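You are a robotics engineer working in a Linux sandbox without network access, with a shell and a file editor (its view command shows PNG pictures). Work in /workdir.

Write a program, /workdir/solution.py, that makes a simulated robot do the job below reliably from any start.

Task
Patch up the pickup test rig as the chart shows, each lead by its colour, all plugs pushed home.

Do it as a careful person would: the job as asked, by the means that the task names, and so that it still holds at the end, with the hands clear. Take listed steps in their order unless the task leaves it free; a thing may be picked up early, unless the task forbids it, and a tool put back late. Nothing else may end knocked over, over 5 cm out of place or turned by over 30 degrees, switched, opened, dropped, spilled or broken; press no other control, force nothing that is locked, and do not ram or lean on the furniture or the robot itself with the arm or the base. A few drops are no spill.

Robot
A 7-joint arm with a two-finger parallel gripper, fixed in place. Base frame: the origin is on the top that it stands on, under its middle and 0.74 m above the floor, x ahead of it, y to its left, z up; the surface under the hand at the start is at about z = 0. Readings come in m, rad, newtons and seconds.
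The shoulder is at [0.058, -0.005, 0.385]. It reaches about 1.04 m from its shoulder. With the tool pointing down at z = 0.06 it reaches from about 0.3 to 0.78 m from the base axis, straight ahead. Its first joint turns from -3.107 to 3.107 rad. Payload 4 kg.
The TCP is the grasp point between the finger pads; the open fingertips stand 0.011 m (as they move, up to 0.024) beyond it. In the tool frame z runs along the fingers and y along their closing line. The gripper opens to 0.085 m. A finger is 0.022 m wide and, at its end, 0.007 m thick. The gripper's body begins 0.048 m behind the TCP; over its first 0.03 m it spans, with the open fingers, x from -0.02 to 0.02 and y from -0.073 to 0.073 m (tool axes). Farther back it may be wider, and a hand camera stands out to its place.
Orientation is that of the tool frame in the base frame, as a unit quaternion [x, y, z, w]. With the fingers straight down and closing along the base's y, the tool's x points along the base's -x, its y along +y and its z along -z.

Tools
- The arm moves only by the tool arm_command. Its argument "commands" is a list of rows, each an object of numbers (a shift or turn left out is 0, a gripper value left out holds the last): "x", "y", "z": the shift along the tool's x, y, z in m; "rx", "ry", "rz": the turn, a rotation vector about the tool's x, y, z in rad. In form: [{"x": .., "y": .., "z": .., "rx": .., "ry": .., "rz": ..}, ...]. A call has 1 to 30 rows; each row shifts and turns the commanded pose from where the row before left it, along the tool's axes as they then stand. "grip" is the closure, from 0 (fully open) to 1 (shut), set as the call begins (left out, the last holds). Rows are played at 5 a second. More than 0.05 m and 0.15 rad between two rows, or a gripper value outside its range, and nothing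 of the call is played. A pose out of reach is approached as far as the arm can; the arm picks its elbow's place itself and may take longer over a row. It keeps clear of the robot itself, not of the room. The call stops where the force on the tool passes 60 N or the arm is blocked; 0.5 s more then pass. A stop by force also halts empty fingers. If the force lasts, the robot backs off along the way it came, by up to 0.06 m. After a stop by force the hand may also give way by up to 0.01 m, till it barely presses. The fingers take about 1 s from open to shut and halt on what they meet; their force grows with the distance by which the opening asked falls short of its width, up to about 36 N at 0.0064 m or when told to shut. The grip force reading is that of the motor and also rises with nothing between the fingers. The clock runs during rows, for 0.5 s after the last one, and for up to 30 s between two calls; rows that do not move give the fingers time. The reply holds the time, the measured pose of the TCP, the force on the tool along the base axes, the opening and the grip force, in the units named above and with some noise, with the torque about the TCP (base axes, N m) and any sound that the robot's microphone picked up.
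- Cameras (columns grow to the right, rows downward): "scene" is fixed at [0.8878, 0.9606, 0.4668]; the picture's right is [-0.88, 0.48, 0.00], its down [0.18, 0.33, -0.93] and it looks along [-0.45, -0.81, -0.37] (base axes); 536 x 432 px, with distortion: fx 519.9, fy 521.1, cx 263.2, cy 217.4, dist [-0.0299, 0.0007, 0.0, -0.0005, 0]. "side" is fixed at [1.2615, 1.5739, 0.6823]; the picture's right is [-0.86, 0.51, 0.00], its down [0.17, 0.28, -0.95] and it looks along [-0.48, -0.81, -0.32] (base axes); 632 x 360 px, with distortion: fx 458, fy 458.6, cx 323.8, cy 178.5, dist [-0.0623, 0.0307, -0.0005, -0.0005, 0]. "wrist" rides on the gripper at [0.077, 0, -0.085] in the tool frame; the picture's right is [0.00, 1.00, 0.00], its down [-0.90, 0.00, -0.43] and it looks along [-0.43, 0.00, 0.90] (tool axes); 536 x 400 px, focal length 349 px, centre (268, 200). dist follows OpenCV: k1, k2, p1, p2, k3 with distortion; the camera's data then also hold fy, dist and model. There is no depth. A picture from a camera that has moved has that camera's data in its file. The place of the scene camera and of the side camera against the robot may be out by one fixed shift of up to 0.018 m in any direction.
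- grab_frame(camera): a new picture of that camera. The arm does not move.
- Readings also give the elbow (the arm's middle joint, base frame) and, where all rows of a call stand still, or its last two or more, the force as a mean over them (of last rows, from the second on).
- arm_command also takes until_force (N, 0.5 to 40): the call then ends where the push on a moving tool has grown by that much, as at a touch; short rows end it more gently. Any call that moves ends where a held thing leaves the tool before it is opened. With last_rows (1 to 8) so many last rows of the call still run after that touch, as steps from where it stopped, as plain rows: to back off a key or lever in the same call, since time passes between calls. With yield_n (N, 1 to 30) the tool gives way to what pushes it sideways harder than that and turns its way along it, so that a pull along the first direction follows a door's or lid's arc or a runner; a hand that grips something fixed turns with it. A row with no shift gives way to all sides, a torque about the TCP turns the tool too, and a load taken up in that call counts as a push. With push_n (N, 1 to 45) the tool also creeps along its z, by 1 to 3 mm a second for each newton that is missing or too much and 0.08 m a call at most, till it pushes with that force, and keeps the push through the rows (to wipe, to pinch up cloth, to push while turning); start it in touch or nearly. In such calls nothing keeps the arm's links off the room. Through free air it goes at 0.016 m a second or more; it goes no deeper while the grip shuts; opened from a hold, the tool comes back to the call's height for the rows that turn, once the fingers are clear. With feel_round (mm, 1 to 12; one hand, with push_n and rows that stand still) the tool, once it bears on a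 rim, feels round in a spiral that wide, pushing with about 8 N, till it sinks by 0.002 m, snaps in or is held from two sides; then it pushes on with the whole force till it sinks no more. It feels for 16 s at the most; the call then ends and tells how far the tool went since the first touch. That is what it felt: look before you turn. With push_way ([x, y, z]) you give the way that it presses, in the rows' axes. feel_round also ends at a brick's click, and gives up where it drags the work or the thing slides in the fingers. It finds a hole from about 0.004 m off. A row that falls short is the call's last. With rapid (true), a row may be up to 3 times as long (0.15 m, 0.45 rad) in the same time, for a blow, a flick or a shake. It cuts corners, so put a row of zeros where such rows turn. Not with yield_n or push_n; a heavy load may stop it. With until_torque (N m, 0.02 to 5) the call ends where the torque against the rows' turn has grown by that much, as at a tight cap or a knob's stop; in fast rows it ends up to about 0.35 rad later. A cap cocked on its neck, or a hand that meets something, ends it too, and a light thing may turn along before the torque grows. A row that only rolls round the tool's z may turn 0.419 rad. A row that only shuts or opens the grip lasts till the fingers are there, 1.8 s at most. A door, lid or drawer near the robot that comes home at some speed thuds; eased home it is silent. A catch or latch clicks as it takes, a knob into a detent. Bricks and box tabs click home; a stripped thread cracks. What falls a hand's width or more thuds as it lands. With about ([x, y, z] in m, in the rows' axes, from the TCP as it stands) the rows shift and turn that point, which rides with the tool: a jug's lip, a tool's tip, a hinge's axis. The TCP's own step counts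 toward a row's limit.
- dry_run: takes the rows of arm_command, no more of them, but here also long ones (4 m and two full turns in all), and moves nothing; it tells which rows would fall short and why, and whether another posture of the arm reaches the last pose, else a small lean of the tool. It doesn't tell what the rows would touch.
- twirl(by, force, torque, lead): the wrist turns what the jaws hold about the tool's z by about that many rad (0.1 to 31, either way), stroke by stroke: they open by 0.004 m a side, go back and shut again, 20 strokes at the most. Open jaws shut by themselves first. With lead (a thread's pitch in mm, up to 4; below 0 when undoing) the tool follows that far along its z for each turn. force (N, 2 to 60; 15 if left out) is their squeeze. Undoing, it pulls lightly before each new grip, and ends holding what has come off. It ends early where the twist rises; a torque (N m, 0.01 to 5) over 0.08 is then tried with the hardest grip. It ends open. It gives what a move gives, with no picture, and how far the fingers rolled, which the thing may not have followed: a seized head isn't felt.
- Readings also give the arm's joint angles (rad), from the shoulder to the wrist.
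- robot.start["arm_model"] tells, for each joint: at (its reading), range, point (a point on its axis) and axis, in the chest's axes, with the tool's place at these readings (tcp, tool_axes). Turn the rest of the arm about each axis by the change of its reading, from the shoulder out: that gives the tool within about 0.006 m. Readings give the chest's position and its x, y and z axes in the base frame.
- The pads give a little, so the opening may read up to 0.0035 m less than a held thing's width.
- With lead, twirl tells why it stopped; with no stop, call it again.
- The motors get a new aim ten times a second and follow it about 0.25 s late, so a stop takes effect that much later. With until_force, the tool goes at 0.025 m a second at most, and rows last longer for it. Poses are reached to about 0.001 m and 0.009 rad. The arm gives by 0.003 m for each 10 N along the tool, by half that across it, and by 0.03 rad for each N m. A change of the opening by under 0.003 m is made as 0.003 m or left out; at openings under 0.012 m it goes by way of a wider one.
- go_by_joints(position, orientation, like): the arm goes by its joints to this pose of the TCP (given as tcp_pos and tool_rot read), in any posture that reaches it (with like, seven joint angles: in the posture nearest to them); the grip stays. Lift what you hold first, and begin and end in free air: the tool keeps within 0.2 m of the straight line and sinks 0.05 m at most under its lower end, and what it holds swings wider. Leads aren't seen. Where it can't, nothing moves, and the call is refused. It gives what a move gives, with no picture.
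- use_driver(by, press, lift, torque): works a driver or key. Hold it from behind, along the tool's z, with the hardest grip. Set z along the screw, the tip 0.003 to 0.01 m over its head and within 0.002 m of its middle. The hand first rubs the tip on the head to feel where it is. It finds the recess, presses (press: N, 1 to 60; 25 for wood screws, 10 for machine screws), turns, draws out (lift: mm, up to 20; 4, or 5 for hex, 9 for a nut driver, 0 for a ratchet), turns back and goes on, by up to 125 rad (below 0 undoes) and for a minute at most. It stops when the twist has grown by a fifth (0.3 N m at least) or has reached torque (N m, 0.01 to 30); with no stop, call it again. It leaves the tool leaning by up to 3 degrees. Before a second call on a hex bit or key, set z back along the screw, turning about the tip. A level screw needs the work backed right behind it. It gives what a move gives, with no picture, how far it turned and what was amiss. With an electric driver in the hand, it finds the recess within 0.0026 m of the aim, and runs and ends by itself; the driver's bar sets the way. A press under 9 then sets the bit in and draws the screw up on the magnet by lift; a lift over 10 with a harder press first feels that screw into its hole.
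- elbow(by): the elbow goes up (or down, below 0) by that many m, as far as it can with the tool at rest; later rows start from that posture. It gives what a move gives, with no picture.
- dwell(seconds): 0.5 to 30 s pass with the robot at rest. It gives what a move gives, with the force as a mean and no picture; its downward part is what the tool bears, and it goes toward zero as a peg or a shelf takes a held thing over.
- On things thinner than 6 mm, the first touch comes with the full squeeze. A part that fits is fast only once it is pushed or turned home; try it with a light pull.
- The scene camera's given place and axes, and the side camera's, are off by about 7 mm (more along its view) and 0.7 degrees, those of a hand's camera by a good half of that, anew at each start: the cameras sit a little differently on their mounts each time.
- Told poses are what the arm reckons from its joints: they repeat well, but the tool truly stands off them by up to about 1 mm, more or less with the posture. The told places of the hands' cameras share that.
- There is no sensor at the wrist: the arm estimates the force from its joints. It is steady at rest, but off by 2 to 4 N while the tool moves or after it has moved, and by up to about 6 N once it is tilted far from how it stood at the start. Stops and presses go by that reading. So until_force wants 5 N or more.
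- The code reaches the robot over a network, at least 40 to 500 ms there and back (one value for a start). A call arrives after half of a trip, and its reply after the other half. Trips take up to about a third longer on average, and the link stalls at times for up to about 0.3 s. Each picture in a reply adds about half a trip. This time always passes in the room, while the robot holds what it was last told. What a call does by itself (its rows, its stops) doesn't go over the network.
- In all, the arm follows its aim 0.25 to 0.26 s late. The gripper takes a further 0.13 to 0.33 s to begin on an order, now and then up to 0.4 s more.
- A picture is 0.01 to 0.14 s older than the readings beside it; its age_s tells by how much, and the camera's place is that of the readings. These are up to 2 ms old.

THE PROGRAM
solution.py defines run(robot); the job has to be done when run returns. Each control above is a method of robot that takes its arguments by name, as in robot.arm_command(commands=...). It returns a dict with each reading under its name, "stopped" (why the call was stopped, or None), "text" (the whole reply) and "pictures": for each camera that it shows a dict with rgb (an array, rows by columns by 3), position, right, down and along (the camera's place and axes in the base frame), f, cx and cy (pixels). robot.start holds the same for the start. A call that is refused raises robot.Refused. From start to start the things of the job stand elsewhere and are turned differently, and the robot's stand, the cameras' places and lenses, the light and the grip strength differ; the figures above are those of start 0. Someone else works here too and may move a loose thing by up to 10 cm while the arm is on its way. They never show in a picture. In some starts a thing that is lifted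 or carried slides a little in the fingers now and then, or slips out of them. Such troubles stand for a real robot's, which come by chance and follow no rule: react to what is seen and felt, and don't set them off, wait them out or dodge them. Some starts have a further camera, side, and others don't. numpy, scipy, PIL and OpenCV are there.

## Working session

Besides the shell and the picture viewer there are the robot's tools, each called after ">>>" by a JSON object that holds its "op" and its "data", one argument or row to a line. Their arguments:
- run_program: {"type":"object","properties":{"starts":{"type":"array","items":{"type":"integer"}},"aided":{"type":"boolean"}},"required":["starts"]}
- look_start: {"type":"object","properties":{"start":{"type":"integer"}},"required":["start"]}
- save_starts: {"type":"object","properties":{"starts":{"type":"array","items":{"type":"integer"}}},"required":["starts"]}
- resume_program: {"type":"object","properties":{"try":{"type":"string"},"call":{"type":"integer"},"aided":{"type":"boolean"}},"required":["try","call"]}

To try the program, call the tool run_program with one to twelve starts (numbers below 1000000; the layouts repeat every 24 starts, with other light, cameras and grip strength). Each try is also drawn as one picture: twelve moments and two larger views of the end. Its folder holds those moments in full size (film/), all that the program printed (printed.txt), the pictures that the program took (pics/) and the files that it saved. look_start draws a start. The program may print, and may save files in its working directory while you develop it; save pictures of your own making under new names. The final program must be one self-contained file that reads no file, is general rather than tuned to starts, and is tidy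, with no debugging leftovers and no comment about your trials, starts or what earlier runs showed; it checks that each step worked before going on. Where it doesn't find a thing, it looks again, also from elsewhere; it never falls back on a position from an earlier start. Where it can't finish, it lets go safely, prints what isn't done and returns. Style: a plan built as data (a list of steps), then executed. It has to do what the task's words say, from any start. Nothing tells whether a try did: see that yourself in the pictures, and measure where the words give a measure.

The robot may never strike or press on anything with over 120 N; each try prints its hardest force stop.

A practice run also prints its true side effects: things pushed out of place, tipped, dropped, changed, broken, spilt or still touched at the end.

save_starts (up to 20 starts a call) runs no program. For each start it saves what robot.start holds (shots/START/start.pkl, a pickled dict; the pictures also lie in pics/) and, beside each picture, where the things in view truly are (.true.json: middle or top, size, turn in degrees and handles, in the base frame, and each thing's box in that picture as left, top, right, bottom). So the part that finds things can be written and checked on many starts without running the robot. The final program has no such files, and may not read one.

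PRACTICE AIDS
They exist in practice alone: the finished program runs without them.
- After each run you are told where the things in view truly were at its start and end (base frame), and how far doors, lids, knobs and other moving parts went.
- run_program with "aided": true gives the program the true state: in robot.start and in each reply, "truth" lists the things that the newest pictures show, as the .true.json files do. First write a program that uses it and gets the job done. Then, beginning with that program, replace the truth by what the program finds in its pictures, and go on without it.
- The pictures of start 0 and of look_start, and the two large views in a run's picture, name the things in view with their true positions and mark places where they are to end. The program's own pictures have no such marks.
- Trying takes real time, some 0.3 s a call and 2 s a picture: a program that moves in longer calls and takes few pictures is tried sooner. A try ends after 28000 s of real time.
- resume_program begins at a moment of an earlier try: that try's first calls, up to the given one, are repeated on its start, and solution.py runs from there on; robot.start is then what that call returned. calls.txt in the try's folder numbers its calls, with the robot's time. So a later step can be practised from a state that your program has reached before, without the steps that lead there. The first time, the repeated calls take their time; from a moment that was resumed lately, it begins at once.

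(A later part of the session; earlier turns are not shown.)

```bash
cd /workdir && cat src/p4.py
```

```text
# ---------------------------------------------------------------- the job

class Job:
    def __init__(self, robot):
        self.robot, self.arm = robot, Arm(robot)
        self.mount, self.wood = np.zeros(6), None
        self.rig = self.table = self.held = None
        self.wiring, self.spots, self.failures = {}, {}, []

    # Looking and getting about.

    def picture(self):
        data = self.robot.grab_frame(camera="wrist")["pictures"]["wrist"]
        picture = Picture(data, self.mount, self.wood)
        self.wood = picture.wood
        return picture

    def view(self):
        picture = self.picture()
        picture.hide_fingers(self.arm.width())
        return picture

    def path(self, stops, start=None, allowed=None):
        """A clear path of joint angles through the stops, or None."""
        arm = self.arm
        path = arm.joints.path(arm.angles() if start is None else start, stops)
        if path is None:
            return None
        poses = arm.joints.poses(path)
        clear = self.rig.clearance(poses, max(arm.opening, arm.width()))
        lowest = min(TRAVEL, poses[0, 2], poses[-1, 2]) - 0.015
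        if clear.min() < min(0.015, *(clear[[0, -1]] - 0.002)) or poses[:, 2].min() < lowest:
            return None
        return path if allowed is None or allowed(poses) else None

    def travel(self, goals, height=TRAVEL, allowed=None):
        """Go through free air to the first of the goals that can be reached; returns its index."""
        for index, goal in enumerate(goals):
            for stops in routes(self.arm.aim, goal, height):
                path = self.path(stops, allowed=allowed)
                if path is not None and self.arm.go(path):
                    return index
        raise Trouble("no clear way leads there")

    def nearest(self, pose):
        """The pose in each of its windings, the one with the least turning first."""
        return sorted(windings(pose), key=lambda other: abs(other[3] - self.arm.aim[3]))

    def stand_at(self, a, d, z, swing=0.0, tilt=0.0, height=TRAVEL):
        """Face the rig from this place, turned by the swing as far as the last joint allows."""
        pose = within_reach(pose_of(self.rig.world([a, d, z]), hand_axes(self.rig.yaw, tilt)))
        goals = [within_twist(goal + [0, 0, 0, swing, 0, 0]) for goal in self.nearest(pose)]
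        self.travel(goals, height)

    def scan(self, points, height, enough, views):
        """Look at these points of the table, view by view, until enough() or all are seen."""
        for _ in range(views):
            goals = best_view(self.rig, points, height, self.arm.aim)[:6] if len(points) else []
            if not goals:
                break
            self.travel(goals)
            self.table.update(self.view())
            if enough():
                return True
            points = points[~self.table.at(points, self.table.fresh)]
        return False

    # The rig and the chart.

    def locate_rig(self):
        arm = self.arm
        pictures = [Picture(data) for data in self.robot.start["pictures"].values()]
        arm.follow([shifted(arm.aim, UP * max(0.01, 0.41 - arm.aim[2]))], step=0.03)
        lookouts = itertools.cycle(np.r_[0.42 * heading(way)[:2], 0.43, way - np.pi, 0, 0]
                                   for way in (0.0, 0.9, 1.8, -0.9, -1.8))
        place = find_rig(pictures)
        for _ in range(10):
            if place is None:
                arm.go(arm.joints.path(arm.angles(), [next(lookouts)]))
            else:
                self.rig = Rig(*place)
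                self.stand_at(0, 0.13, 0.41, height=0.41)
            picture, expected = self.view(), place
            place = find_rig([picture])
            if place is not None and expected is not None:
                place, count = fit_socket_row(picture, place)
                if np.linalg.norm((place - expected)[:2]) < 0.07 and abs(wrap(place[2] - expected[2])) < 0.4:
                    if count > 5:
                        self.rig = Rig(*place)
                        return self.measure_rig(picture)
                    place = None
        raise Trouble("the rig was not found")

    def measure_rig(self, overview):
        """Find the rig's exact place, and the camera's on the hand, from near the sockets."""
        rig, pictures = self.rig, [overview]
        sightings = [(overview, sight_holes(overview, rig, 0.003))]
        for a, z, swing in ((-0.12, 0.11, -0.6), (0.0, 0.2, 0.0), (0.12, 0.11, 0.6)):
            self.stand_at(a, 0.06, z, swing)
            pictures.append(self.view())
            holes = sight_holes(pictures[-1], rig, 0.012 if len(sightings) == 1 else 0.006)
            if len(holes) > 1:
                sightings.append((pictures[-1], holes))
                self.mount, misfit = calibrate(sightings, rig)
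        if len(sightings) < 3 or misfit > 2:
            raise Trouble("the sockets could not be measured")
        self.table = Table(rig)
        for picture in pictures:
            picture.set_mount(self.mount)
            self.table.update(picture)

    def read_chart(self):
        for a, d, z, tilt in ((0, 0.0, 0.38, 0.78), (0, 0.04, 0.36, 0.9), (0.06, -0.02, 0.42, 0.7),
                              (-0.06, 0.02, 0.38, 0.8)):
            self.stand_at(a, d, z, tilt=tilt)
            self.wiring = read_chart(self.view(), self.rig) or {}
            if self.wiring:
                return
        raise Trouble("the chart could not be read")

    def survey(self):
        def unseen():
            return spots[self.table.at(spots) == Table.UNSEEN]

        spots = self.table.spots()
        self.scan(unseen(), 0.47, lambda: len(unseen()) < 0.06 * len(spots), views=5)

    def open_sockets(self, colour):
        return [socket for socket in self.wiring[colour] if socket not in self.rig.filled]

    def filled_socket(self, colour):
        """The socket that has one of the lead's plugs in it, or None."""
        return next((socket for socket in self.wiring[colour] if socket in self.rig.filled), None)

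    # Taking a plug.

    def search(self, colour):
        """Look for the lead's loose plugs, first where they were left and then everywhere."""
        def found():
            return len(self.table.of_colour(colour)) > 0

        table, socket = self.table, self.filled_socket(colour)
        if colour in self.spots and self.scan(table.spots(self.spots[colour], 0.13), 0.36, found, 2):
            return True
        spots = table.spots() if socket is None else table.spots(self.rig.socket(socket), CORD + 0.12)
        return self.scan(spots, 0.47, found, views=5) or self.scan(spots, 0.3, found, views=9)

    def choose_grasp(self, colour):
        """The best grasp of what is known of the lead, or None. A loose lead whose plugs lie
        badly is taken by its cord."""
        def best_of(plugs):
            grasps = list(filter(None, (best_grasp(table, plug, sockets) for plug in plugs)))
            for grasp in grasps:
                gaps = [np.linalg.norm(grasp.plug.middle - spot) for spot in self.failures]
                grasp.cost += sum(gap < 0.015 for gap in gaps) - 0.4 * self.is_below(grasp.plug)
            return sorted(grasps, key=lambda grasp: grasp.cost)[:1]

        def handiness(piece):
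            return (awkwardness(self.rig, piece.middle[None])[0] - 0.3 * self.is_below(piece)
                    + np.linalg.norm((piece.middle - self.arm.aim[:3])[:2]))

        table, sockets = self.table, self.open_sockets(colour)
        grasps = best_of(table.of_colour(colour))
        if len(sockets) == 2 and not (grasps and grasps[0].cost < 2.6):
            grasps += best_of(sorted(table.cord_pieces(colour), key=handiness)[:12:3])
        grasp = min(grasps, key=lambda grasp: grasp.cost, default=None)
        return grasp if grasp and (len(sockets) == 2 or grasp.cost < 3.5) else None

    def is_below(self, plug):
        """Did the last picture show it, from close by?"""
        fresh = plug in self.table.latest or self.table.at(plug.middle, self.table.fresh)
        return bool(fresh and np.linalg.norm(plug.middle - self.arm.aim[:3]) < 0.12)

    def close_in(self, colour):
        """Hover over a plug of the lead until a fresh picture confirms a grasp of it.
        Returns the grasp, or None if nothing of the lead lies so that it can be taken."""
        arm, lost = self.arm, False
        self.table.outdate()
        for _ in range(7):
            if not (lost or self.table.of_colour(colour)):
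                lost = not self.search(colour)
            grasp = self.choose_grasp(colour)
            if grasp is None:
                break
            self.spots[colour], hovers = grasp.plug.middle, self.hovers(grasp)
            off = min((hover - arm.aim for hover in hovers), key=lambda off: abs(off[3]))
            if self.is_below(grasp.plug) and np.linalg.norm(off[:3]) < 0.025 and np.linalg.norm(off[3:]) < 0.35:
                grasp.pose[3] = arm.aim[3] + wrap(grasp.pose[3] - arm.aim[3])
                return grasp
            arm.grip(OPENINGS[0])
            self.travel(hovers)
            self.table.update(self.view())
        return None

    def hovers(self, grasp):
        """The windings of the pose above a grasp; for a second plug, those that leave no loop."""
        hovers, sockets = self.nearest(hover_of(grasp.pose)), self.open_sockets(grasp.plug.colour)
        if len(sockets) == 1 and grasp.direct:
            pair = self.filled_socket(grasp.plug.colour), sockets[0]
            ends = windings(insertions(self.rig, grasp, sockets[0])[0][1])
            hovers.sort(key=lambda hover: round(min(
                swing_cost(self.rig, pair, hover, end) for end in ends)))
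        return hovers

    def touch_down(self, pose):
        """Come down along the fingers until they touch; returns how far short of the pose."""
        arm, down = self.arm, axes_of(pose)[:, 2]
        arm.follow([drawn_back(pose, 0.03), drawn_back(pose, 0.014)])
        for _ in range(2):
            arm.press((drawn_back(pose, -0.004) - arm.aim)[:3], force=7)
            gap = (pose - arm.pose())[:3] @ down
            if gap < 0.0025:
                break
        return gap

    def take(self, grasp):
        """Set the fingertips down on the table on both sides of the plug, and grip it."""
        arm = self.arm
        self.failures.append(grasp.plug.middle)
        arm.grip(grasp.opening)
        if self.touch_down(grasp.pose) > 0.007:
            raise Trouble("something lies in the fingers' way")
        grasp.note_hold(arm.pose())
        self.close_on(grasp)
        self.failures.pop()
        self.table.forget(grasp.plug.colour)
        arm.follow([hover_of(grasp.pose)])
        self.check_hold()
        if grasp.direct:
            grasp.correct(self.picture())

    def close_on(self, grasp):
        self.arm.grip(0.0)
        self.check_hold(grasp)
        self.held = grasp

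    def check_hold(self, grasp=None):
        if abs(self.arm.width() - 2 * (grasp or self.held).plug.radius) > 0.0018:
            raise Trouble("the plug is not in the fingers as it should be")

    def take_at_socket(self, socket, out=0.0):
        """Grip a plug that stands in its socket."""
        rig, way = self.rig, heading(self.rig.yaw)
        lying = Plug(rig.filled[socket], UP * BODY_RADIUS, way)
        grasps = [Grasp(lying, tilt, 0.0, 0.033, RELEASE) for tilt in (0.0, 0.17, -0.17, 0.35)]
        options = [(cost + grasp.cost, grasp, shifted(pose, (PIN - out) * way))
                   for grasp in grasps for cost, pose in insertions(rig, grasp, socket)]
        if not options:
            raise Trouble("the plug cannot be reached in its socket")
        _, grasp, pose = min(options, key=lambda option: option[0])
        self.arm.grip(RELEASE + 0.002)
        self.travel(self.nearest(hover_of(pose)))
        pose[3] = self.arm.aim[3] + wrap(pose[3] - self.arm.aim[3])
        self.arm.follow([drawn_back(pose, 0.02)])
        self.arm.press((pose - self.arm.aim)[:3], force=8, step=0.003)
        self.close_on(grasp)

    def unplug(self, socket):
        arm, way = self.arm, heading(self.rig.yaw)
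        self.take_at_socket(socket)
        if arm.press(-0.04 * way, force=35, step=0.003):
            self.held = None
            raise Trouble("the plug does not come out")
        self.check_hold()
        del self.rig.filled[socket]
        arm.follow([drawn_back(arm.aim, 0.05)])
        self.held.correct(self.picture())

    # Carrying.

    def hang(self):
        """Lift the held plug until the lead hangs free."""
        arm, rig = self.arm, self.rig
        spots = self.table.spots()
        tops = shifted(np.r_[HANG * UP, arm.aim[3], 0, 0], spots)
        costs = (np.linalg.norm((spots - arm.aim[:3])[:, :2], axis=1)
                 + 0.2 * ramp(-rig.distance(spots + 0.08 * UP), -0.09, 0)
                 + 0.2 * ramp(-reach_margin(tops), 0, 0.15))
        self.travel(within_twist(within_reach(tops[np.argsort(costs)[:40:4]])), height=0)
        self.check_hold()

    def lay_towards_socket(self):
        """Lay the hanging plug down in the open on the held one's way to a socket.
        Returns the socket and the pose at its mouth."""
        def hangs_clear(poses):
            below = poses[:, None, :3] - (STRETCHED + 0.01) * UP + ring
            return rig.solid_distance(below).min() > 0 and stand_distance(below).min() > -0.03

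        arm, rig, grasp = self.arm, self.rig, self.held
        ring = 0.08 * np.array([heading(yaw) for yaw in np.arange(8) * np.pi / 4])
        pair = self.wiring[grasp.plug.colour]
        ways_in = {socket: insertions(rig, grasp, socket)[:2] for socket in pair}
        options = [(cost + extra + 0.03 * abs(end[3] - arm.aim[3]), socket, way, end)
                   for cost, socket, way in landings(self.table, pair)
                   for extra, insertion in ways_in[socket] for end in windings(insertion)]
        for _, socket, way, end in sorted(options, key=lambda option: option[0])[:40]:
            foot = rig.socket(socket, PLUG_END) * [1, 1, 0]
            above, *arc = laying_legs(foot + TOUCH_DOWN * way, approach_of(rig, end))
            start = arm.joints.solve(above)
            if start is not None and self.path(arc, start) is not None:
                low = self.path([above], allowed=hangs_clear) is not None
                self.travel([above], height=0 if low else HANG + 0.09)
                self.spots[grasp.plug.colour], path = foot + LAID * way, self.path(arc)
                if path is not None and arm.go(path):
                    return socket, end
        raise Trouble("there is no place to lay the lead")

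    def slack(self):
        """A test of poses: whether the held plug leaves the cord slack to the plugged one."""
        def span(poses):
            boots = poses[..., :3] + axes_of(poses) @ (grasp.tip - PLUG_END * grasp.way)
            return np.linalg.norm(boots - self.rig.socket(socket, PLUG_END - PIN), axis=-1)

        grasp = self.held
        socket = self.filled_socket(grasp.plug.colour)
        if socket is None:
            return None
        limit = max(CORD - 0.04, span(self.arm.aim) + 0.008)
        return lambda poses: span(poses).max() < limit

    def swing_to_socket(self, socket):
        """Bring the second plug near its socket; returns the socket and the pose at its mouth."""
        rig, pair = self.rig, (self.filled_socket(self.held.plug.colour), socket)
        options = [(cost + 2 * swing_cost(rig, pair, self.arm.aim, end), end)
                   for cost, insertion in insertions(rig, self.held, socket)[:3]
                   for end in windings(insertion)]
        ends = [end for _, end in sorted(options, key=lambda option: option[0])]
        return socket, ends[self.travel([approach_of(rig, end) for end in ends], 0.09, self.slack())]

    def put_down(self):
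        """Lay the held plug on an open part of the table."""
        grasp = self.held
        socket = self.filled_socket(grasp.plug.colour)
        anchor = None if socket is None else self.rig.socket(socket, PLUG_END - PIN)
        poses = [pose for pose in resting_poses(self.table, grasp, self.arm.aim, anchor)
                 if self.rig.clearance([pose, hover_of(pose)], RELEASE).min() > 0.01]
        pose = poses[self.travel([hover_of(pose) for pose in poses], 0.09, self.slack())]
        self.touch_down(pose)
        self.let_go()
        self.table.update(self.view())

    def let_go(self):
        arm = self.arm
        if self.held is not None:
            self.table.forget(self.held.plug.colour)
            self.spots[self.held.plug.colour], self.held = arm.aim[:3], None
        arm.relax()
        arm.grip(max(RELEASE, arm.opening))
        if arm.aim[2] < TRAVEL:
            arm.follow([drawn_back(arm.aim, HOVER)], step=0.015)

    # Plugging in.

    def pin_at(self, socket):
        """The held pin's tip in the rig's axes, counted from the socket's mouth."""
        pose = self.arm.pose()
        return self.rig.axes @ (pose[:3] + axes_of(pose) @ self.held.tip - self.rig.socket(socket))

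    def insert(self, socket, pose):
        """Feel for the socket with the pin, at the likeliest places first, and go into it."""
        arm, rig, way = self.arm, self.rig, heading(self.rig.yaw)
        offsets = grid(np.arange(-10, 11), [0], np.arange(-14, 15)) * 0.0005
        chance = np.exp(-0.5 * ((offsets / [0.0012, 1, 0.002]) ** 2).sum(1))
        catch = np.exp(-(np.linalg.norm(offsets[:, None] - offsets, axis=-1) / 0.0018) ** 4)
        self.check_hold()
        arm.follow([shifted(pose, -(STAND_OFF + 0.006) * way)])
        for _ in range(7):
            self.check_hold()
            self.held.correct(self.picture())
            options = [(cost + 2 * np.linalg.norm((other - pose)[4:]), other)
                       for cost, other in insertions(rig, self.held, socket)]
            if not options:
                raise Trouble("the plug has turned too far in the fingers")
            pose = min(options, key=lambda option: option[0])[1]
            pose[3] = arm.aim[3] + wrap(pose[3] - arm.aim[3])
            arm.settle(shifted(pose, offsets[(catch @ chance).argmax()] @ rig.axes - STAND_OFF * way))
            arm.heard = ""
            arm.press((STAND_OFF + 0.022) * way, force=9)
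            pin = self.pin_at(socket)
            if "snap" in arm.heard or pin[1] < -0.004:
                return
            chance *= 1 - 0.9 * catch[np.linalg.norm(offsets - pin * [1, 0, 1], axis=1).argmin()]
            arm.follow([shifted(arm.pose(), -(STAND_OFF + 0.003) * way)])
        raise Trouble("the pin does not find its socket")

    def push_home(self, socket):
        """Push the plug until it snaps in; if the fingers slide, push it by its shoulder."""
        arm, grasp, way = self.arm, self.held, heading(self.rig.yaw)
        self.rig.filled[socket], self.held = grasp.plug.colour, None
        if "snap" not in arm.heard:
            arm.press(0.028 * way, force=24)
        if "snap" not in arm.heard:
            arm.relax()
            self.check_hold(grasp)
            grasp.correct(self.picture())
            behind = (grasp.tip - BODY_END * grasp.way - [-0.012, 0, 0.015]) * [1, 0, 1]
            arm.grip(0.0155)
            arm.follow([shifted(arm.aim, axes_of(arm.aim) @ behind)])
            arm.grip(0.0)
            arm.press(0.032 * way, force=35)
        self.let_go()
        out = seat_of(self.picture(), self.rig, socket, grasp.plug.colour)
        if out is None and "snap" not in arm.heard:
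            del self.rig.filled[socket]
            raise Trouble("the plug did not stay in its socket")

    # The steps of the plan.

    def plug_in(self, colour, count):
        """Go on until this many of the lead's plugs are in."""
        for _ in range(5):
            if len(self.open_sockets(colour)) <= 2 - count:
                return
            grasp = self.close_in(colour)
            if grasp is not None:
                self.take(grasp)
            elif self.filled_socket(colour) is not None:
                self.unplug(self.filled_socket(colour))
            else:
                raise Trouble("no plug of the lead lies where it can be taken")
            sockets = self.open_sockets(colour)
            if not self.held.direct:
                self.put_down()
                continue
            if len(sockets) == 2:
                self.hang()
                socket, pose = self.lay_towards_socket()
            else:
                socket, pose = self.swing_to_socket(*sockets)
            self.insert(socket, pose)
            self.push_home(socket)
        if len(self.open_sockets(colour)) > 2 - count:
            raise Trouble("the plug keeps having to be taken again")

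    def seats(self, sockets):
        """By how much the plugs stand out of these neighbouring sockets, by the best of up to
        two views; None for a plug that isn't there."""
        seats = dict.fromkeys(sockets)
        for d, z in ((0.02, 0.16), (0.0, 0.13)):
            self.stand_at(SOCKET_A[sockets].mean(), d, z)
            picture = self.view()
            for socket in sockets:
                outs = seats[socket], seat_of(picture, self.rig, socket, self.rig.filled[socket])
                seats[socket] = min((out for out in outs if out is not None), default=None)
            if all(out is not None and out < HOME for out in seats.values()):
                break
        return seats

    def inspect(self):
        """Look at each plug in the rig, and push home any that stands out."""
        for group in np.arange(len(SOCKET_A)).reshape(3, -1):
            sockets = [int(socket) for socket in group if socket in self.rig.filled]
            for socket, out in (self.seats(sockets) if sockets else {}).items():
                if out is None:
                    self.table.forget(self.rig.filled.pop(socket))
                elif out >= HOME:
                    self.take_at_socket(socket, out)
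                    self.arm.heard = ""
                    self.push_home(socket)

    def retire(self):
        self.stand_at(0, 0.1, 0.3)

    def recover(self):
        """Get the hand empty and clear after a step has gone wrong."""
        if self.held is not None and self.arm.width() > CORD_RADIUS:
            with contextlib.suppress(Trouble):
                return self.put_down()
        with contextlib.suppress(Trouble):
            self.let_go()

    def full_leads(self):
        return [colour for colour in self.wiring if not self.open_sockets(colour)]


def execute(job, plan):
    """Run the steps (name, arguments) in turn, each up to TRIES times; tells whether all worked."""
    worked = True
    for name, *arguments in plan:
        for _ in range(TRIES):
            try:
                getattr(job, name)(*arguments)
                break
            except Trouble as trouble:
                print(name, *arguments, "-", trouble)
                job.recover()
        else:
            worked = False
    return worked


def run(robot):
    job = Job(robot)
    for step in [("locate_rig",), ("read_chart",)]:
        if not execute(job, [step]):
            print("Not done: no lead is plugged in.")
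            return
    execute(job, [("survey",)])
    order = order_of_leads(job.table, job.wiring)
    patching = [("plug_in", colour, count) for colour in order for count in (1, 2)]
    for _ in range(3):
        execute(job, patching + [("inspect",)])
        if len(job.full_leads()) == len(order):
            break
    execute(job, [("retire",)])
    left = [colour for colour in order if job.open_sockets(colour)]
    print("Not done: " + ", ".join(left) if left else "All leads are plugged in.")
```

>>> {"op": "run_program", "data": {
  "starts": [25,26,27,28,29,30,31,32,33,34,35,36]
}}

```text
start 25: the program ran to its end; ended at 1424 s after 662 calls; force stops 0; side effects: none; picture: runs/014_start25/film.png
truly, at the start (base frame, m): white patch lead middle [0.09, 0.681, 0.005]; white plug middle [0.06, 0.59, 0.006], turned 5.0 degrees; white plug middle [0.11, 0.596, 0.006], turned 25.0 degrees; red patch lead middle [0.091, 0.177, 0.003]; red plug middle [0.086, 0.273, 0.006], turned -84.0 degrees; red plug middle [0.125, 0.267, 0.006], turned -170.0 degrees; yellow patch lead middle [0.159, 0.621, 0.003]; yellow plug middle [0.147, 0.524, 0.006], turned -168.0 degrees; yellow plug middle [0.187, 0.528, 0.006], turned -21.0 degrees; blue patch lead middle [0.194, 0.087, 0.003]; blue plug middle [0.18, 0.183, 0.006], turned -165.0 degrees; blue plug middle [0.22, 0.181, 0.006], turned -14.0 degrees; green patch lead middle [0.253, 0.653, 0.003]; green plug middle [0.277, 0.56, 0.006], turned -131.0 degrees; green plug middle [0.313, 0.577, 0.006], turned -101.0 degrees; purple patch lead middle [0.281, -0.004, 0.003]
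truly, at the end (base frame, m): white patch lead middle [0.252, 0.539, 0.031]; white plug middle [0.335, 0.511, 0.042], turned 91.0 degrees; white plug middle [0.335, 0.583, 0.042], turned 100.0 degrees; red patch lead middle [0.246, 0.497, 0.024]; red plug middle [0.335, 0.547, 0.042], turned 97.0 degrees; red plug middle [0.335, 0.439, 0.042], turned -91.0 degrees; yellow patch lead middle [0.266, 0.378, 0.027]; yellow plug middle [0.335, 0.475, 0.042], turned 90.0 degrees; yellow plug middle [0.335, 0.295, 0.042], turned -90.0 degrees; blue patch lead middle [0.264, 0.323, 0.032]; blue plug middle [0.335, 0.259, 0.042], turned 92.0 degrees; blue plug middle [0.335, 0.403, 0.042], turned -90.0 degrees; green patch lead middle [0.264, 0.309, 0.05]; green plug middle [0.335, 0.223, 0.042], turned 91.0 degrees; green plug middle [0.334, 0.367, 0.042], turned 90.0 degrees; purple patch lead middle [0.262, 0.253, 0.031]
plug_in green 1 - no clear way leads there
plug_in green 1 - no clear way leads there
plug_in green 1 - no clear way leads there
plug_in green 1 - no clear way leads there
plug_in green 2 - the plug has turned too far in the fingers
plug_in white 1 - the arm was stopped: the arm was blocked; the commanded pose is now the measured one
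plug_in yellow 1 - something lies in the fingers' way
plug_in yellow 1 - something lies in the fingers' way
plug_in yellow 1 - something lies in the fingers' way
plug_in blue 1 - no clear way leads there
All leads are plugged in.

start 26: the program ran to its end; ended at 845 s after 346 calls; force stops 0; side effects: none; picture: runs/014_start26/film.png
truly, at the start (base frame, m): white patch lead middle [0.69, -0.095, 0.003]; white plug middle [0.594, -0.105, 0.006], turned 131.0 degrees; white plug middle [0.606, -0.143, 0.006], turned 161.0 degrees; red patch lead middle [0.178, -0.072, 0.003]; red plug middle [0.271, -0.096, 0.006], turned 169.0 degrees; red plug middle [0.254, -0.132, 0.006], turned 82.0 degrees; yellow patch lead middle [0.736, -0.269, 0.003]; yellow plug middle [0.651, -0.22, 0.006], turned 143.0 degrees; yellow plug middle [0.639, -0.259, 0.006], turned 111.0 degrees; blue patch lead middle [0.111, -0.248, 0.003]; blue plug middle [0.176, -0.176, 0.006], turned 146.0 degrees; blue plug middle [0.2, -0.208, 0.006], turned -70.0 degrees; green patch lead middle [0.859, -0.316, 0.003]; green plug middle [0.765, -0.292, 0.006], turned 77.0 degrees; green plug middle [0.764, -0.334, 0.006], turned -139.0 degrees; purple patch lead middle [0.032, -0.29, 0.003]
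truly, at the end (base frame, m): white patch lead middle [0.597, -0.195, 0.02]; white plug middle [0.561, -0.285, 0.042], turned -6.0 degrees; white plug middle [0.633, -0.285, 0.042], turned -15.0 degrees; red patch lead middle [0.548, -0.2, 0.023]; red plug middle [0.489, -0.285, 0.042], turned 4.0 degrees; red plug middle [0.597, -0.285, 0.042], turned 153.0 degrees; yellow patch lead middle [0.433, -0.232, 0.019]; yellow plug middle [0.525, -0.285, 0.042], turned -180.0 degrees; yellow plug middle [0.345, -0.285, 0.042], turned -168.0 degrees; blue patch lead middle [0.373, -0.21, 0.028]; blue plug middle [0.309, -0.285, 0.042], turned 9.0 degrees; blue plug middle [0.453, -0.285, 0.042], turned 4.0 degrees; green patch lead middle [0.337, -0.208, 0.028]; green plug middle [0.417, -0.285, 0.042], turned -123.0 degrees; green plug middle [0.273, -0.285, 0.042], turned 178.0 degrees; purple patch lead middle [0.31, -0.214, 0.024]
All leads are plugged in.

start 27: the program ran to its end; ended at 815 s after 323 calls; force stops 0; side effects: none; picture: runs/014_start27/film.png
truly, at the start (base frame, m): white patch lead middle [0.459, 0.524, 0.003]; white plug middle [0.396, 0.451, 0.006], turned 174.0 degrees; white plug middle [0.43, 0.432, 0.006], turned -156.0 degrees; red patch lead middle [0.066, 0.167, 0.003]; red plug middle [0.115, 0.25, 0.006], turned -118.0 degrees; red plug middle [0.145, 0.223, 0.006], turned 156.0 degrees; yellow patch lead middle [0.636, 0.43, 0.003]; yellow plug middle [0.539, 0.424, 0.006], turned 156.0 degrees; yellow plug middle [0.55, 0.386, 0.006], turned 135.0 degrees; blue patch lead middle [0.17, 0.093, 0.003]; blue plug middle [0.203, 0.185, 0.006], turned 166.0 degrees; blue plug middle [0.237, 0.164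, 0.006], turned -42.0 degrees; green patch lead middle [0.76, 0.446, 0.003]; green plug middle [0.704, 0.367, 0.006], turned -180.0 degrees; green plug middle [0.741, 0.351, 0.006], turned -150.0 degrees; purple patch lead middle [0.235, -0.201, 0.003]
truly, at the end (base frame, m): white patch lead middle [0.488, 0.343, 0.026]; white plug middle [0.578, 0.317, 0.042], turned -19.0 degrees; white plug middle [0.527, 0.266, 0.042], turned -124.0 degrees; red patch lead middle [0.454, 0.318, 0.024]; red plug middle [0.553, 0.291, 0.042], turned 57.0 degrees; red plug middle [0.477, 0.215, 0.042], turned -134.0 degrees; yellow patch lead middle [0.384, 0.229, 0.022]; yellow plug middle [0.502, 0.24, 0.042], turned -127.0 degrees; yellow plug middle [0.375, 0.113, 0.042], turned -122.0 degrees; blue patch lead middle [0.342, 0.189, 0.03]; blue plug middle [0.349, 0.088, 0.042], turned 48.0 degrees; blue plug middle [0.451, 0.19, 0.042], turned 150.0 degrees; green patch lead middle [0.317, 0.168, 0.026]; green plug middle [0.426, 0.164, 0.042], turned -123.0 degrees; green plug middle [0.324, 0.062, 0.042], turned -133.0 degrees; purple patch lead middle [0.235, -0.201, 0.003]
plug_in purple 1 - no clear way leads there
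plug_in purple 1 - no clear way leads there
plug_in purple 1 - no clear way leads there
plug_in purple 1 - no clear way leads there
plug_in purple 2 - no clear way leads there
plug_in purple 2 - no clear way leads there
plug_in purple 2 - no clear way leads there
plug_in purple 2 - no clear way leads there
plug_in purple 1 - no clear way leads there
plug_in purple 1 - no clear way leads there
plug_in purple 1 - no clear way leads there
plug_in purple 1 - no clear way leads there
plug_in purple 2 - no clear way leads there
plug_in purple 2 - no clear way leads there
plug_in purple 2 - no clear way leads there
plug_in purple 2 - no clear way leads there
plug_in purple 1 - no clear way leads there
plug_in purple 1 - no clear way leads there
plug_in purple 1 - no clear way leads there
plug_in purple 1 - no clear way leads there
plug_in purple 2 - no clear way leads there
plug_in purple 2 - no clear way leads there
plug_in purple 2 - no clear way leads there
plug_in purple 2 - no clear way leads there
Not done: purple

start 28: the program ran to its end; ended at 3691 s after 1867 calls; force stops 0; side effects: none; picture: runs/014_start28/film.png
truly, at the start (base frame, m): white patch lead middle [0.136, 0.272, 0.003]; white plug middle [0.161, 0.179, 0.006], turned -130.0 degrees; white plug middle [0.197, 0.197, 0.006], turned -100.0 degrees; red patch lead middle [0.258, -0.203, 0.002]; red plug middle [0.272, -0.131, 0.006], turned -3.0 degrees; red plug middle [0.312, -0.126, 0.006], turned -165.0 degrees; yellow patch lead middle [0.243, 0.369, 0.004]; yellow plug middle [0.212, 0.278, 0.005], turned -7.0 degrees; yellow plug middle [0.251, 0.272, 0.005], turned -7.0 degrees; blue patch lead middle [0.232, -0.354, 0.003]; blue plug middle [0.22, -0.256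, 0.006], turned -178.0 degrees; blue plug middle [0.25, -0.263, 0.006], turned 39.0 degrees; green patch lead middle [0.294, 0.393, 0.003]; green plug middle [0.334, 0.305, 0.006], turned -122.0 degrees; green plug middle [0.366, 0.328, 0.006], turned -87.0 degrees; purple patch lead middle [0.285, -0.321, 0.004]
truly, at the end (base frame, m): white patch lead middle [0.245, 0.201, 0.021]; white plug middle [0.335, 0.161, 0.042], turned 88.0 degrees; white plug middle [0.335, 0.233, 0.042], turned 87.0 degrees; red patch lead middle [0.317, 0.292, 0.027]; red plug middle [0.335, 0.197, 0.042], turned -90.0 degrees; red plug middle [0.263, 0.405, 0.006], turned 78.0 degrees; yellow patch lead middle [0.291, 0.03, 0.027]; yellow plug middle [0.335, -0.055, 0.042], turned -91.0 degrees; yellow plug middle [0.335, 0.125, 0.042], turned 89.0 degrees; blue patch lead middle [0.261, -0.016, 0.025]; blue plug middle [0.335, -0.091, 0.042], turned -93.0 degrees; blue plug middle [0.335, 0.053, 0.042], turned 95.0 degrees; green patch lead middle [0.254, -0.06, 0.022]; green plug middle [0.335, 0.017, 0.042], turned 89.0 degrees; green plug middle [0.335, -0.127, 0.042], turned -90.0 degrees; purple patch lead middle [0.255, -0.088, 0.027]
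plug_in red 1 - no clear way leads there
plug_in red 2 - the plug keeps having to be taken again
plug_in red 2 - the plug keeps having to be taken again
plug_in red 2 - the plug keeps having to be taken again
plug_in red 2 - the plug keeps having to be taken again
plug_in red 2 - the plug keeps having to be taken again
plug_in red 2 - the plug keeps having to be taken again
plug_in red 2 - the plug keeps having to be taken again
plug_in red 2 - the plug keeps having to be taken again
plug_in red 2 - the plug keeps having to be taken again
plug_in red 2 - the plug keeps having to be taken again
plug_in red 2 - the plug keeps having to be taken again
plug_in red 2 - the plug keeps having to be taken again
Not done: red

start 29: the program ran to its end; ended at 62 s after 45 calls; force stops 0; side effects: none; picture: runs/014_start29/film.png
truly, at the start (base frame, m): white patch lead middle [0.74, -0.312, 0.003]; white plug middle [0.741, -0.215, 0.006], turned 39.0 degrees; white plug middle [0.702, -0.223, 0.006], turned 175.0 degrees; red patch lead middle [0.252, 0.186, 0.003]; red plug middle [0.312, 0.11, 0.006], turned 118.0 degrees; red plug middle [0.276, 0.093, 0.006], turned 42.0 degrees; yellow patch lead middle [0.657, -0.256, 0.002]; yellow plug middle [0.582, -0.191, 0.006], turned 82.0 degrees; yellow plug middle [0.571, -0.229, 0.006], turned -168.0 degrees; blue patch lead middle [0.292, 0.058, 0.004]; blue plug middle [0.39, 0.071, 0.006], turned 85.0 degrees; blue plug middle [0.384, 0.032, 0.006], turned -133.0 degrees; green patch lead middle [0.581, -0.61, 0.003]; green plug middle [0.527, -0.529, 0.006], turned 69.0 degrees; green plug middle [0.499, -0.558, 0.006], turned 99.0 degrees; purple patch lead middle [0.27, 0.013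, 0.003]
truly, at the end (base frame, m): white patch lead middle [0.74, -0.312, 0.003]; white plug middle [0.741, -0.215, 0.006], turned 39.0 degrees; white plug middle [0.702, -0.223, 0.006], turned 175.0 degrees; red patch lead middle [0.252, 0.186, 0.003]; red plug middle [0.312, 0.11, 0.006], turned 118.0 degrees; red plug middle [0.276, 0.093, 0.006], turned 42.0 degrees; yellow patch lead middle [0.657, -0.256, 0.002]; yellow plug middle [0.582, -0.191, 0.006], turned 82.0 degrees; yellow plug middle [0.571, -0.229, 0.006], turned -168.0 degrees; blue patch lead middle [0.292, 0.058, 0.004]; blue plug middle [0.39, 0.071, 0.006], turned 85.0 degrees; blue plug middle [0.384, 0.032, 0.006], turned -133.0 degrees; green patch lead middle [0.581, -0.61, 0.003]; green plug middle [0.527, -0.529, 0.006], turned 69.0 degrees; green plug middle [0.499, -0.558, 0.006], turned 99.0 degrees; purple patch lead middle [0.27, 0.013, 0.003]
read_chart - the chart could not be read
read_chart - the chart could not be read
read_chart - the chart could not be read
read_chart - the chart could not be read
Not done: no lead is plugged in.

start 30: the program ran to its end; ended at 998 s after 437 calls; force stops 0; side effects: none; picture: runs/014_start30/film.png
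truly, at the start (base frame, m): white patch lead middle [0.112, 0.735, 0.003]; white plug middle [0.11, 0.639, 0.006], turned -146.0 degrees; white plug middle [0.15, 0.646, 0.006], turned -116.0 degrees; red patch lead middle [0.212, 0.146, 0.003]; red plug middle [0.148, 0.218, 0.006], turned -76.0 degrees; red plug middle [0.183, 0.238, 0.006], turned -130.0 degrees; yellow patch lead middle [0.204, 0.614, 0.003]; yellow plug middle [0.136, 0.544, 0.006], turned -161.0 degrees; yellow plug middle [0.17, 0.523, 0.006], turned 178.0 degrees; blue patch lead middle [0.225, 0.075, 0.005]; blue plug middle [0.239, 0.171, 0.007], turned 46.0 degrees; blue plug middle [0.281, 0.155, 0.006], turned -25.0 degrees; green patch lead middle [0.305, 0.782, 0.003]; green plug middle [0.296, 0.685, 0.006], turned -151.0 degrees; green plug middle [0.335, 0.69, 0.006], turned -120.0 degrees; purple patch lead middle [0.387, -0.018, 0.003]
truly, at the end (base frame, m): white patch lead middle [0.245, 0.549, 0.021]; white plug middle [0.335, 0.511, 0.042], turned 83.0 degrees; white plug middle [0.335, 0.583, 0.042], turned 89.0 degrees; red patch lead middle [0.251, 0.495, 0.024]; red plug middle [0.335, 0.439, 0.042], turned 99.0 degrees; red plug middle [0.335, 0.547, 0.042], turned 92.0 degrees; yellow patch lead middle [0.255, 0.385, 0.021]; yellow plug middle [0.335, 0.295, 0.042], turned 87.0 degrees; yellow plug middle [0.335, 0.475, 0.042], turned -89.0 degrees; blue patch lead middle [0.25, 0.328, 0.023]; blue plug middle [0.335, 0.259, 0.042], turned 87.0 degrees; blue plug middle [0.335, 0.403, 0.042], turned 88.0 degrees; green patch lead middle [0.253, 0.297, 0.025]; green plug middle [0.335, 0.367, 0.042], turned -88.0 degrees; green plug middle [0.335, 0.223,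 0.042], turned -91.0 degrees; purple patch lead middle [0.256, 0.257, 0.028]
plug_in blue 1 - something lies in the fingers' way
plug_in blue 1 - no plug of the lead lies where it can be taken
plug_in purple 1 - no clear way leads there
All leads are plugged in.

start 31: the program ran to its end; ended at 1494 s after 571 calls; force stops 0; side effects: none; picture: runs/014_start31/film.png
truly, at the start (base frame, m): white patch lead middle [0.194, 0.149, 0.003]; white plug middle [0.159, 0.058, 0.006], turned -143.0 degrees; white plug middle [0.198, 0.052, 0.006], turned -128.0 degrees; red patch lead middle [0.149, -0.392, 0.003]; yellow patch lead middle [0.259, 0.123, 0.003]; yellow plug middle [0.27, 0.026, 0.006], turned -83.0 degrees; yellow plug middle [0.308, 0.039, 0.006], turned -129.0 degrees; blue patch lead middle [0.266, -0.366, 0.003]; blue plug middle [0.243, -0.271, 0.006], turned -160.0 degrees; blue plug middle [0.283, -0.27, 0.006], turned -9.0 degrees; green patch lead middle [0.273, 0.238, 0.003]; green plug middle [0.26, 0.142, 0.006], turned 139.0 degrees; green plug middle [0.3, 0.144, 0.006], turned -79.0 degrees; purple patch lead middle [0.378, -0.52, 0.003]; purple plug middle [0.341, -0.431, 0.006], turned -92.0 degrees; patch chart middle [0.572, -0.071, 0.183], turned -88.0 degrees
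truly, at the end (base frame, m): white patch lead middle [0.257, 0.037, 0.026]; white plug middle [0.335, 0.011, 0.042], turned -92.0 degrees; white plug middle [0.335, 0.083, 0.042], turned -85.0 degrees; red patch lead middle [0.258, -0.001, 0.028]; red plug middle [0.335, 0.047, 0.042], turned -90.0 degrees; red plug middle [0.335, -0.061, 0.042], turned 88.0 degrees; yellow patch lead middle [0.255, -0.119, 0.024]; yellow plug middle [0.335, -0.205, 0.042], turned -90.0 degrees; yellow plug middle [0.335, -0.025, 0.042], turned 90.0 degrees; blue patch lead middle [0.252, -0.174, 0.022]; blue plug middle [0.335, -0.241, 0.042], turned -94.0 degrees; blue plug middle [0.335, -0.097, 0.042], turned -93.0 degrees; green patch lead middle [0.256, -0.209, 0.022]; green plug middle [0.335, -0.277, 0.042], turned -94.0 degrees; green plug middle [0.335, -0.133, 0.042], turned -94.0 degrees; purple patch lead middle [0.25, -0.241, 0.021]
plug_in red 1 - something lies in the fingers' way
plug_in red 1 - something lies in the fingers' way
plug_in red 1 - something lies in the fingers' way
plug_in red 1 - something lies in the fingers' way
plug_in red 2 - something lies in the fingers' way
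plug_in red 2 - something lies in the fingers' way
All leads are plugged in.

start 32: the program ran to its end; ended at 1222 s after 552 calls; force stops 0; side effects: none; picture: runs/014_start32/film.png
truly, at the start (base frame, m): white patch lead middle [0.048, 0.663, 0.003]; white plug middle [0.071, 0.569, 0.006], turned -132.0 degrees; white plug middle [0.107, 0.586, 0.006], turned -102.0 degrees; red patch lead middle [0.228, 0.146, 0.002]; red plug middle [0.209, 0.235, 0.006], turned -7.0 degrees; red plug middle [0.248, 0.243, 0.006], turned -161.0 degrees; yellow patch lead middle [0.257, 0.601, 0.007]; yellow plug middle [0.182, 0.541, 0.006], turned 165.0 degrees; yellow plug middle [0.214, 0.517, 0.006], turned 144.0 degrees; blue patch lead middle [0.301, 0.007, 0.003]; blue plug middle [0.234, 0.077, 0.006], turned -137.0 degrees; blue plug middle [0.268, 0.098, 0.006], turned 19.0 degrees; green patch lead middle [0.262, 0.742, 0.003]; green plug middle [0.259, 0.646, 0.006], turned -158.0 degrees; green plug middle [0.298, 0.652, 0.006], turned -75.0 degrees; purple patch lead middle [0.452, -0.002, 0.003]
truly, at the end (base frame, m): white patch lead middle [0.245, 0.548, 0.021]; white plug middle [0.335, 0.511, 0.042], turned 19.0 degrees; white plug middle [0.335, 0.583, 0.042], turned 78.0 degrees; red patch lead middle [0.248, 0.503, 0.021]; red plug middle [0.335, 0.547, 0.042], turned -92.0 degrees; red plug middle [0.335, 0.439, 0.042], turned -102.0 degrees; yellow patch lead middle [0.274, 0.386, 0.02]; yellow plug middle [0.335, 0.475, 0.042], turned -84.0 degrees; yellow plug middle [0.335, 0.295, 0.042], turned -85.0 degrees; blue patch lead middle [0.254, 0.334, 0.025]; blue plug middle [0.335, 0.259, 0.042],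 turned 96.0 degrees; blue plug middle [0.335, 0.403, 0.042], turned 104.0 degrees; green patch lead middle [0.255, 0.302, 0.022]; green plug middle [0.335, 0.367, 0.042], turned 90.0 degrees; green plug middle [0.335, 0.223, 0.042], turned -89.0 degrees; purple patch lead middle [0.382, 0.319, 0.082]
plug_in blue 2 - the plug is not in the fingers as it should be
plug_in green 1 - no clear way leads there
plug_in white 2 - the plug is not seen between the fingers
plug_in white 2 - the plug is not seen between the fingers
plug_in white 2 - the plug is not seen between the fingers
plug_in white 2 - the plug is not seen between the fingers
plug_in purple 1 - no clear way leads there
plug_in white 2 - the plug is not seen between the fingers
plug_in purple 2 - the arm was stopped: the held thing left the tool; the commanded pose is now the measured one
plug_in purple 2 - no plug of the lead lies where it can be taken
plug_in purple 2 - no plug of the lead lies where it can be taken
plug_in purple 2 - no plug of the lead lies where it can be taken
Not done: purple

start 33: the program ran to its end; ended at 3300 s after 1716 calls; force stops 0; side effects: none; picture: runs/014_start33/film.png
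truly, at the start (base frame, m): white patch lead middle [0.637, 0.334, 0.003]; white plug middle [0.546, 0.301, 0.006], turned 145.0 degrees; white plug middle [0.567, 0.267, 0.006], turned 175.0 degrees; red patch lead middle [0.242, 0.087, 0.003]; red plug middle [0.32, 0.143, 0.006], turned -141.0 degrees; red plug middle [0.337, 0.107, 0.006], turned 132.0 degrees; yellow patch lead middle [0.603, 0.466, 0.003]; yellow plug middle [0.529, 0.404, 0.006], turned -167.0 degrees; yellow plug middle [0.56, 0.38, 0.006], turned 171.0 degrees; blue patch lead middle [0.321, -0.056, 0.003]; blue plug middle [0.343, 0.039, 0.006], turned 175.0 degrees; blue plug middle [0.379, 0.022, 0.006], turned -37.0 degrees; green patch lead middle [0.809, 0.391, 0.003]; green plug middle [0.747, 0.318, 0.006], turned 175.0 degrees; green plug middle [0.782, 0.299, 0.006], turned -155.0 degrees; purple patch lead middle [0.227, -0.193, 0.003]
truly, at the end (base frame, m): white patch lead middle [0.561, 0.276, 0.023]; white plug middle [0.649, 0.246, 0.042], turned -59.0 degrees; white plug middle [0.598, 0.195, 0.042], turned -133.0 degrees; red patch lead middle [0.529, 0.239, 0.025]; red plug middle [0.547, 0.144, 0.042], turned 45.0 degrees; red plug middle [0.624, 0.22, 0.042], turned -136.0 degrees; yellow patch lead middle [0.465, 0.157, 0.024]; yellow plug middle [0.573, 0.17, 0.042], turned -134.0 degrees; yellow plug middle [0.445, 0.042, 0.042], turned -132.0 degrees; blue patch lead middle [0.432, 0.1, 0.034]; blue plug middle [0.521, 0.12, 0.042], turned 46.0 degrees; blue plug middle [0.42, 0.017, 0.042], turned 45.0 degrees; green patch lead middle [0.426, 0.222, 0.015]; green plug middle [0.496, 0.093, 0.042], turned 45.0 degrees; green plug middle [0.476, 0.314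, 0.009], turned 106.0 degrees; purple patch lead middle [0.388, 0.082, 0.034]
locate_rig - the rig was not found
plug_in blue 2 - the arm was stopped: the held thing left the tool; the commanded pose is now the measured one
plug_in blue 2 - no clear way leads there
plug_in blue 2 - no clear way leads there
plug_in blue 2 - no plug of the lead lies where it can be taken
plug_in purple 2 - the arm was stopped: the held thing left the tool; the commanded pose is now the measured one
plug_in purple 2 - the arm was stopped: the held thing left the tool; the commanded pose is now the measured one
plug_in purple 2 - the plug keeps having to be taken again
plug_in purple 2 - the plug keeps having to be taken again
plug_in green 2 - the arm was stopped: the held thing left the tool; the commanded pose is now the measured one
plug_in green 2 - the arm was stopped: stopped in row 1: the held thing left the tool; the commanded pose is now the measured one
plug_in purple 1 - the arm was stopped: the held thing left the tool; the commanded pose is now the measured one
plug_in purple 1 - the arm was stopped: the held thing left the tool; the commanded pose is now the measured one
plug_in purple 1 - the plug is not seen between the fingers
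plug_in green 2 - something lies in the fingers' way
plug_in green 2 - the plug is not in the fingers as it should be
plug_in green 2 - the plug keeps having to be taken again
plug_in green 2 - the plug keeps having to be taken again
Not done: red, blue, purple, green

start 34: the program ran to its end; ended at 743 s after 346 calls; force stops 1, the hardest at 60 N; side effects: none; picture: runs/014_start34/film.png
truly, at the start (base frame, m): white patch lead middle [0.771, 0.282, 0.003]; white plug middle [0.674, 0.289, 0.006], turned 121.0 degrees; white plug middle [0.679, 0.25, 0.006], turned 151.0 degrees; red patch lead middle [0.142, 0.342, 0.003]; red plug middle [0.237, 0.363, 0.006], turned -165.0 degrees; red plug middle [0.237, 0.323, 0.006], turned 109.0 degrees; yellow patch lead middle [0.652, 0.137, 0.003]; yellow plug middle [0.561, 0.17, 0.006], turned 133.0 degrees; yellow plug middle [0.555, 0.131, 0.006], turned 112.0 degrees; blue patch lead middle [0.235, 0.24, 0.01]; blue plug middle [0.317, 0.269, 0.006], turned -152.0 degrees; blue plug middle [0.298, 0.234, 0.006], turned -124.0 degrees; green patch lead middle [0.829, 0.014, 0.003]; green plug middle [0.754, 0.075, 0.006], turned 86.0 degrees; green plug middle [0.736, 0.039, 0.006], turned 116.0 degrees; purple patch lead middle [0.126, 0.177, 0.003]
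truly, at the end (base frame, m): white patch lead middle [0.598, 0.205, 0.021]; white plug middle [0.561, 0.115, 0.042], turned 3.0 degrees; white plug middle [0.633, 0.115, 0.042], turned 175.0 degrees; red patch lead middle [0.544, 0.204, 0.024]; red plug middle [0.597, 0.115, 0.042], turned -10.0 degrees; red plug middle [0.489, 0.115, 0.042], turned 178.0 degrees; yellow patch lead middle [0.436, 0.166, 0.018]; yellow plug middle [0.525, 0.115, 0.042], turned 178.0 degrees; yellow plug middle [0.345, 0.115, 0.042], turned -171.0 degrees; blue patch lead middle [0.387, 0.197, 0.024]; blue plug middle [0.309, 0.115, 0.042], turned -1.0 degrees; blue plug middle [0.453, 0.115, 0.042], turned 20.0 degrees; green patch lead middle [0.344, 0.198, 0.026]; green plug middle [0.417, 0.115, 0.042], turned -177.0 degrees; green plug middle [0.273, 0.115, 0.042], turned -177.0 degrees; purple patch lead middle [0.309, 0.2, 0.021]
locate_rig - the arm was stopped: the force on the tool passed its limit at 60 N (the readings are from after the stop); the commanded pose is now the measured one
All leads are plugged in.

start 35: the program ran to its end; ended at 182 s after 80 calls; force stops 1, the hardest at 60 N; side effects: none; picture: runs/014_start35/film.png
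truly, at the start (base frame, m): white patch lead middle [0.62, 0.472, 0.003]; white plug middle [0.526, 0.451, 0.006], turned 137.0 degrees; white plug middle [0.542, 0.415, 0.006], turned 168.0 degrees; red patch lead middle [0.305, -0.018, 0.003]; red plug middle [0.352, 0.067, 0.006], turned 151.0 degrees; red plug middle [0.382, 0.041, 0.006], turned 170.0 degrees; yellow patch lead middle [0.625, 0.36, 0.003]; yellow plug middle [0.56, 0.287, 0.006], turned -159.0 degrees; yellow plug middle [0.595, 0.267, 0.006], turned 180.0 degrees; blue patch lead middle [0.198, -0.029, 0.003]; blue plug middle [0.28, 0.024, 0.006], turned 127.0 degrees; blue plug middle [0.294, -0.015, 0.006], turned -38.0 degrees; green patch lead middle [0.885, 0.242, 0.003]; green plug middle [0.789, 0.243, 0.006], turned 124.0 degrees; green plug middle [0.797, 0.204, 0.006], turned 155.0 degrees; purple patch lead middle [0.298, -0.248, 0.003]
truly, at the end (base frame, m): white patch lead middle [0.62, 0.472, 0.003]; white plug middle [0.526, 0.451, 0.006], turned 137.0 degrees; white plug middle [0.542, 0.415, 0.006], turned 168.0 degrees; red patch lead middle [0.305, -0.018, 0.003]; red plug middle [0.352, 0.067, 0.006], turned 151.0 degrees; red plug middle [0.382, 0.041, 0.006], turned 170.0 degrees; yellow patch lead middle [0.625, 0.36, 0.003]; yellow plug middle [0.56, 0.287, 0.006], turned -159.0 degrees; yellow plug middle [0.595, 0.267, 0.006], turned 180.0 degrees; blue patch lead middle [0.198, -0.029, 0.003]; blue plug middle [0.28, 0.024, 0.006], turned 127.0 degrees; blue plug middle [0.294, -0.015, 0.006], turned -38.0 degrees; green patch lead middle [0.885, 0.242, 0.003]; green plug middle [0.789, 0.243, 0.006], turned 124.0 degrees; green plug middle [0.797,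 0.204, 0.006], turned 155.0 degrees; purple patch lead middle [0.298, -0.248, 0.003]
locate_rig - the rig was not found
locate_rig - the rig was not found
locate_rig - the arm was stopped: the force on the tool passed its limit at 60 N (the readings are from after the stop); the commanded pose is now the measured one
locate_rig - the hand did not get to where it was sent
Not done: no lead is plugged in.

start 36: the program ran to its end; ended at 744 s after 343 calls; force stops 0; side effects: none; picture: runs/014_start36/film.png
truly, at the start (base frame, m): white patch lead middle [0.651, 0.208, 0.003]; white plug middle [0.556, 0.189, 0.006], turned 140.0 degrees; white plug middle [0.572, 0.152, 0.006], turned 137.0 degrees; red patch lead middle [0.181, 0.285, 0.003]; red plug middle [0.252, 0.35, 0.006], turned -164.0 degrees; red plug middle [0.273, 0.316, 0.006], turned 139.0 degrees; yellow patch lead middle [0.714, 0.227, 0.005]; yellow plug middle [0.635, 0.289, 0.005], turned -117.0 degrees; yellow plug middle [0.622, 0.245, 0.006], turned -112.0 degrees; blue patch lead middle [0.173, 0.158, 0.003]; blue plug middle [0.27, 0.171, 0.006], turned 106.0 degrees; blue plug middle [0.266, 0.131, 0.006], turned -108.0 degrees; green patch lead middle [0.738, 0.22, 0.005]; green plug middle [0.643, 0.192, 0.006], turned 85.0 degrees; green plug middle [0.668, 0.16, 0.005], turned 117.0 degrees; purple patch lead middle [0.099, 0.206, 0.003]
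truly, at the end (base frame, m): white patch lead middle [0.578, 0.188, 0.028]; white plug middle [0.633, 0.115, 0.042], turned 7.0 degrees; white plug middle [0.561, 0.115, 0.042], turned -176.0 degrees; red patch lead middle [0.535, 0.197, 0.03]; red plug middle [0.489, 0.115, 0.042], turned 6.0 degrees; red plug middle [0.597, 0.115, 0.042], turned -1.0 degrees; yellow patch lead middle [0.433, 0.188, 0.024]; yellow plug middle [0.525, 0.115, 0.042], turned 1.0 degrees; yellow plug middle [0.345, 0.115, 0.042], turned -171.0 degrees; blue patch lead middle [0.382, 0.2, 0.02]; blue plug middle [0.453, 0.115, 0.042], turned 177.0 degrees; blue plug middle [0.309, 0.115, 0.042], turned 175.0 degrees; green patch lead middle [0.346, 0.201, 0.023]; green plug middle [0.273, 0.115, 0.042], turned -15.0 degrees; green plug middle [0.417, 0.115, 0.042], turned -175.0 degrees; purple patch lead middle [0.311, 0.202, 0.028]
plug_in white 1 - the plug is not seen between the fingers
All leads are plugged in.
```

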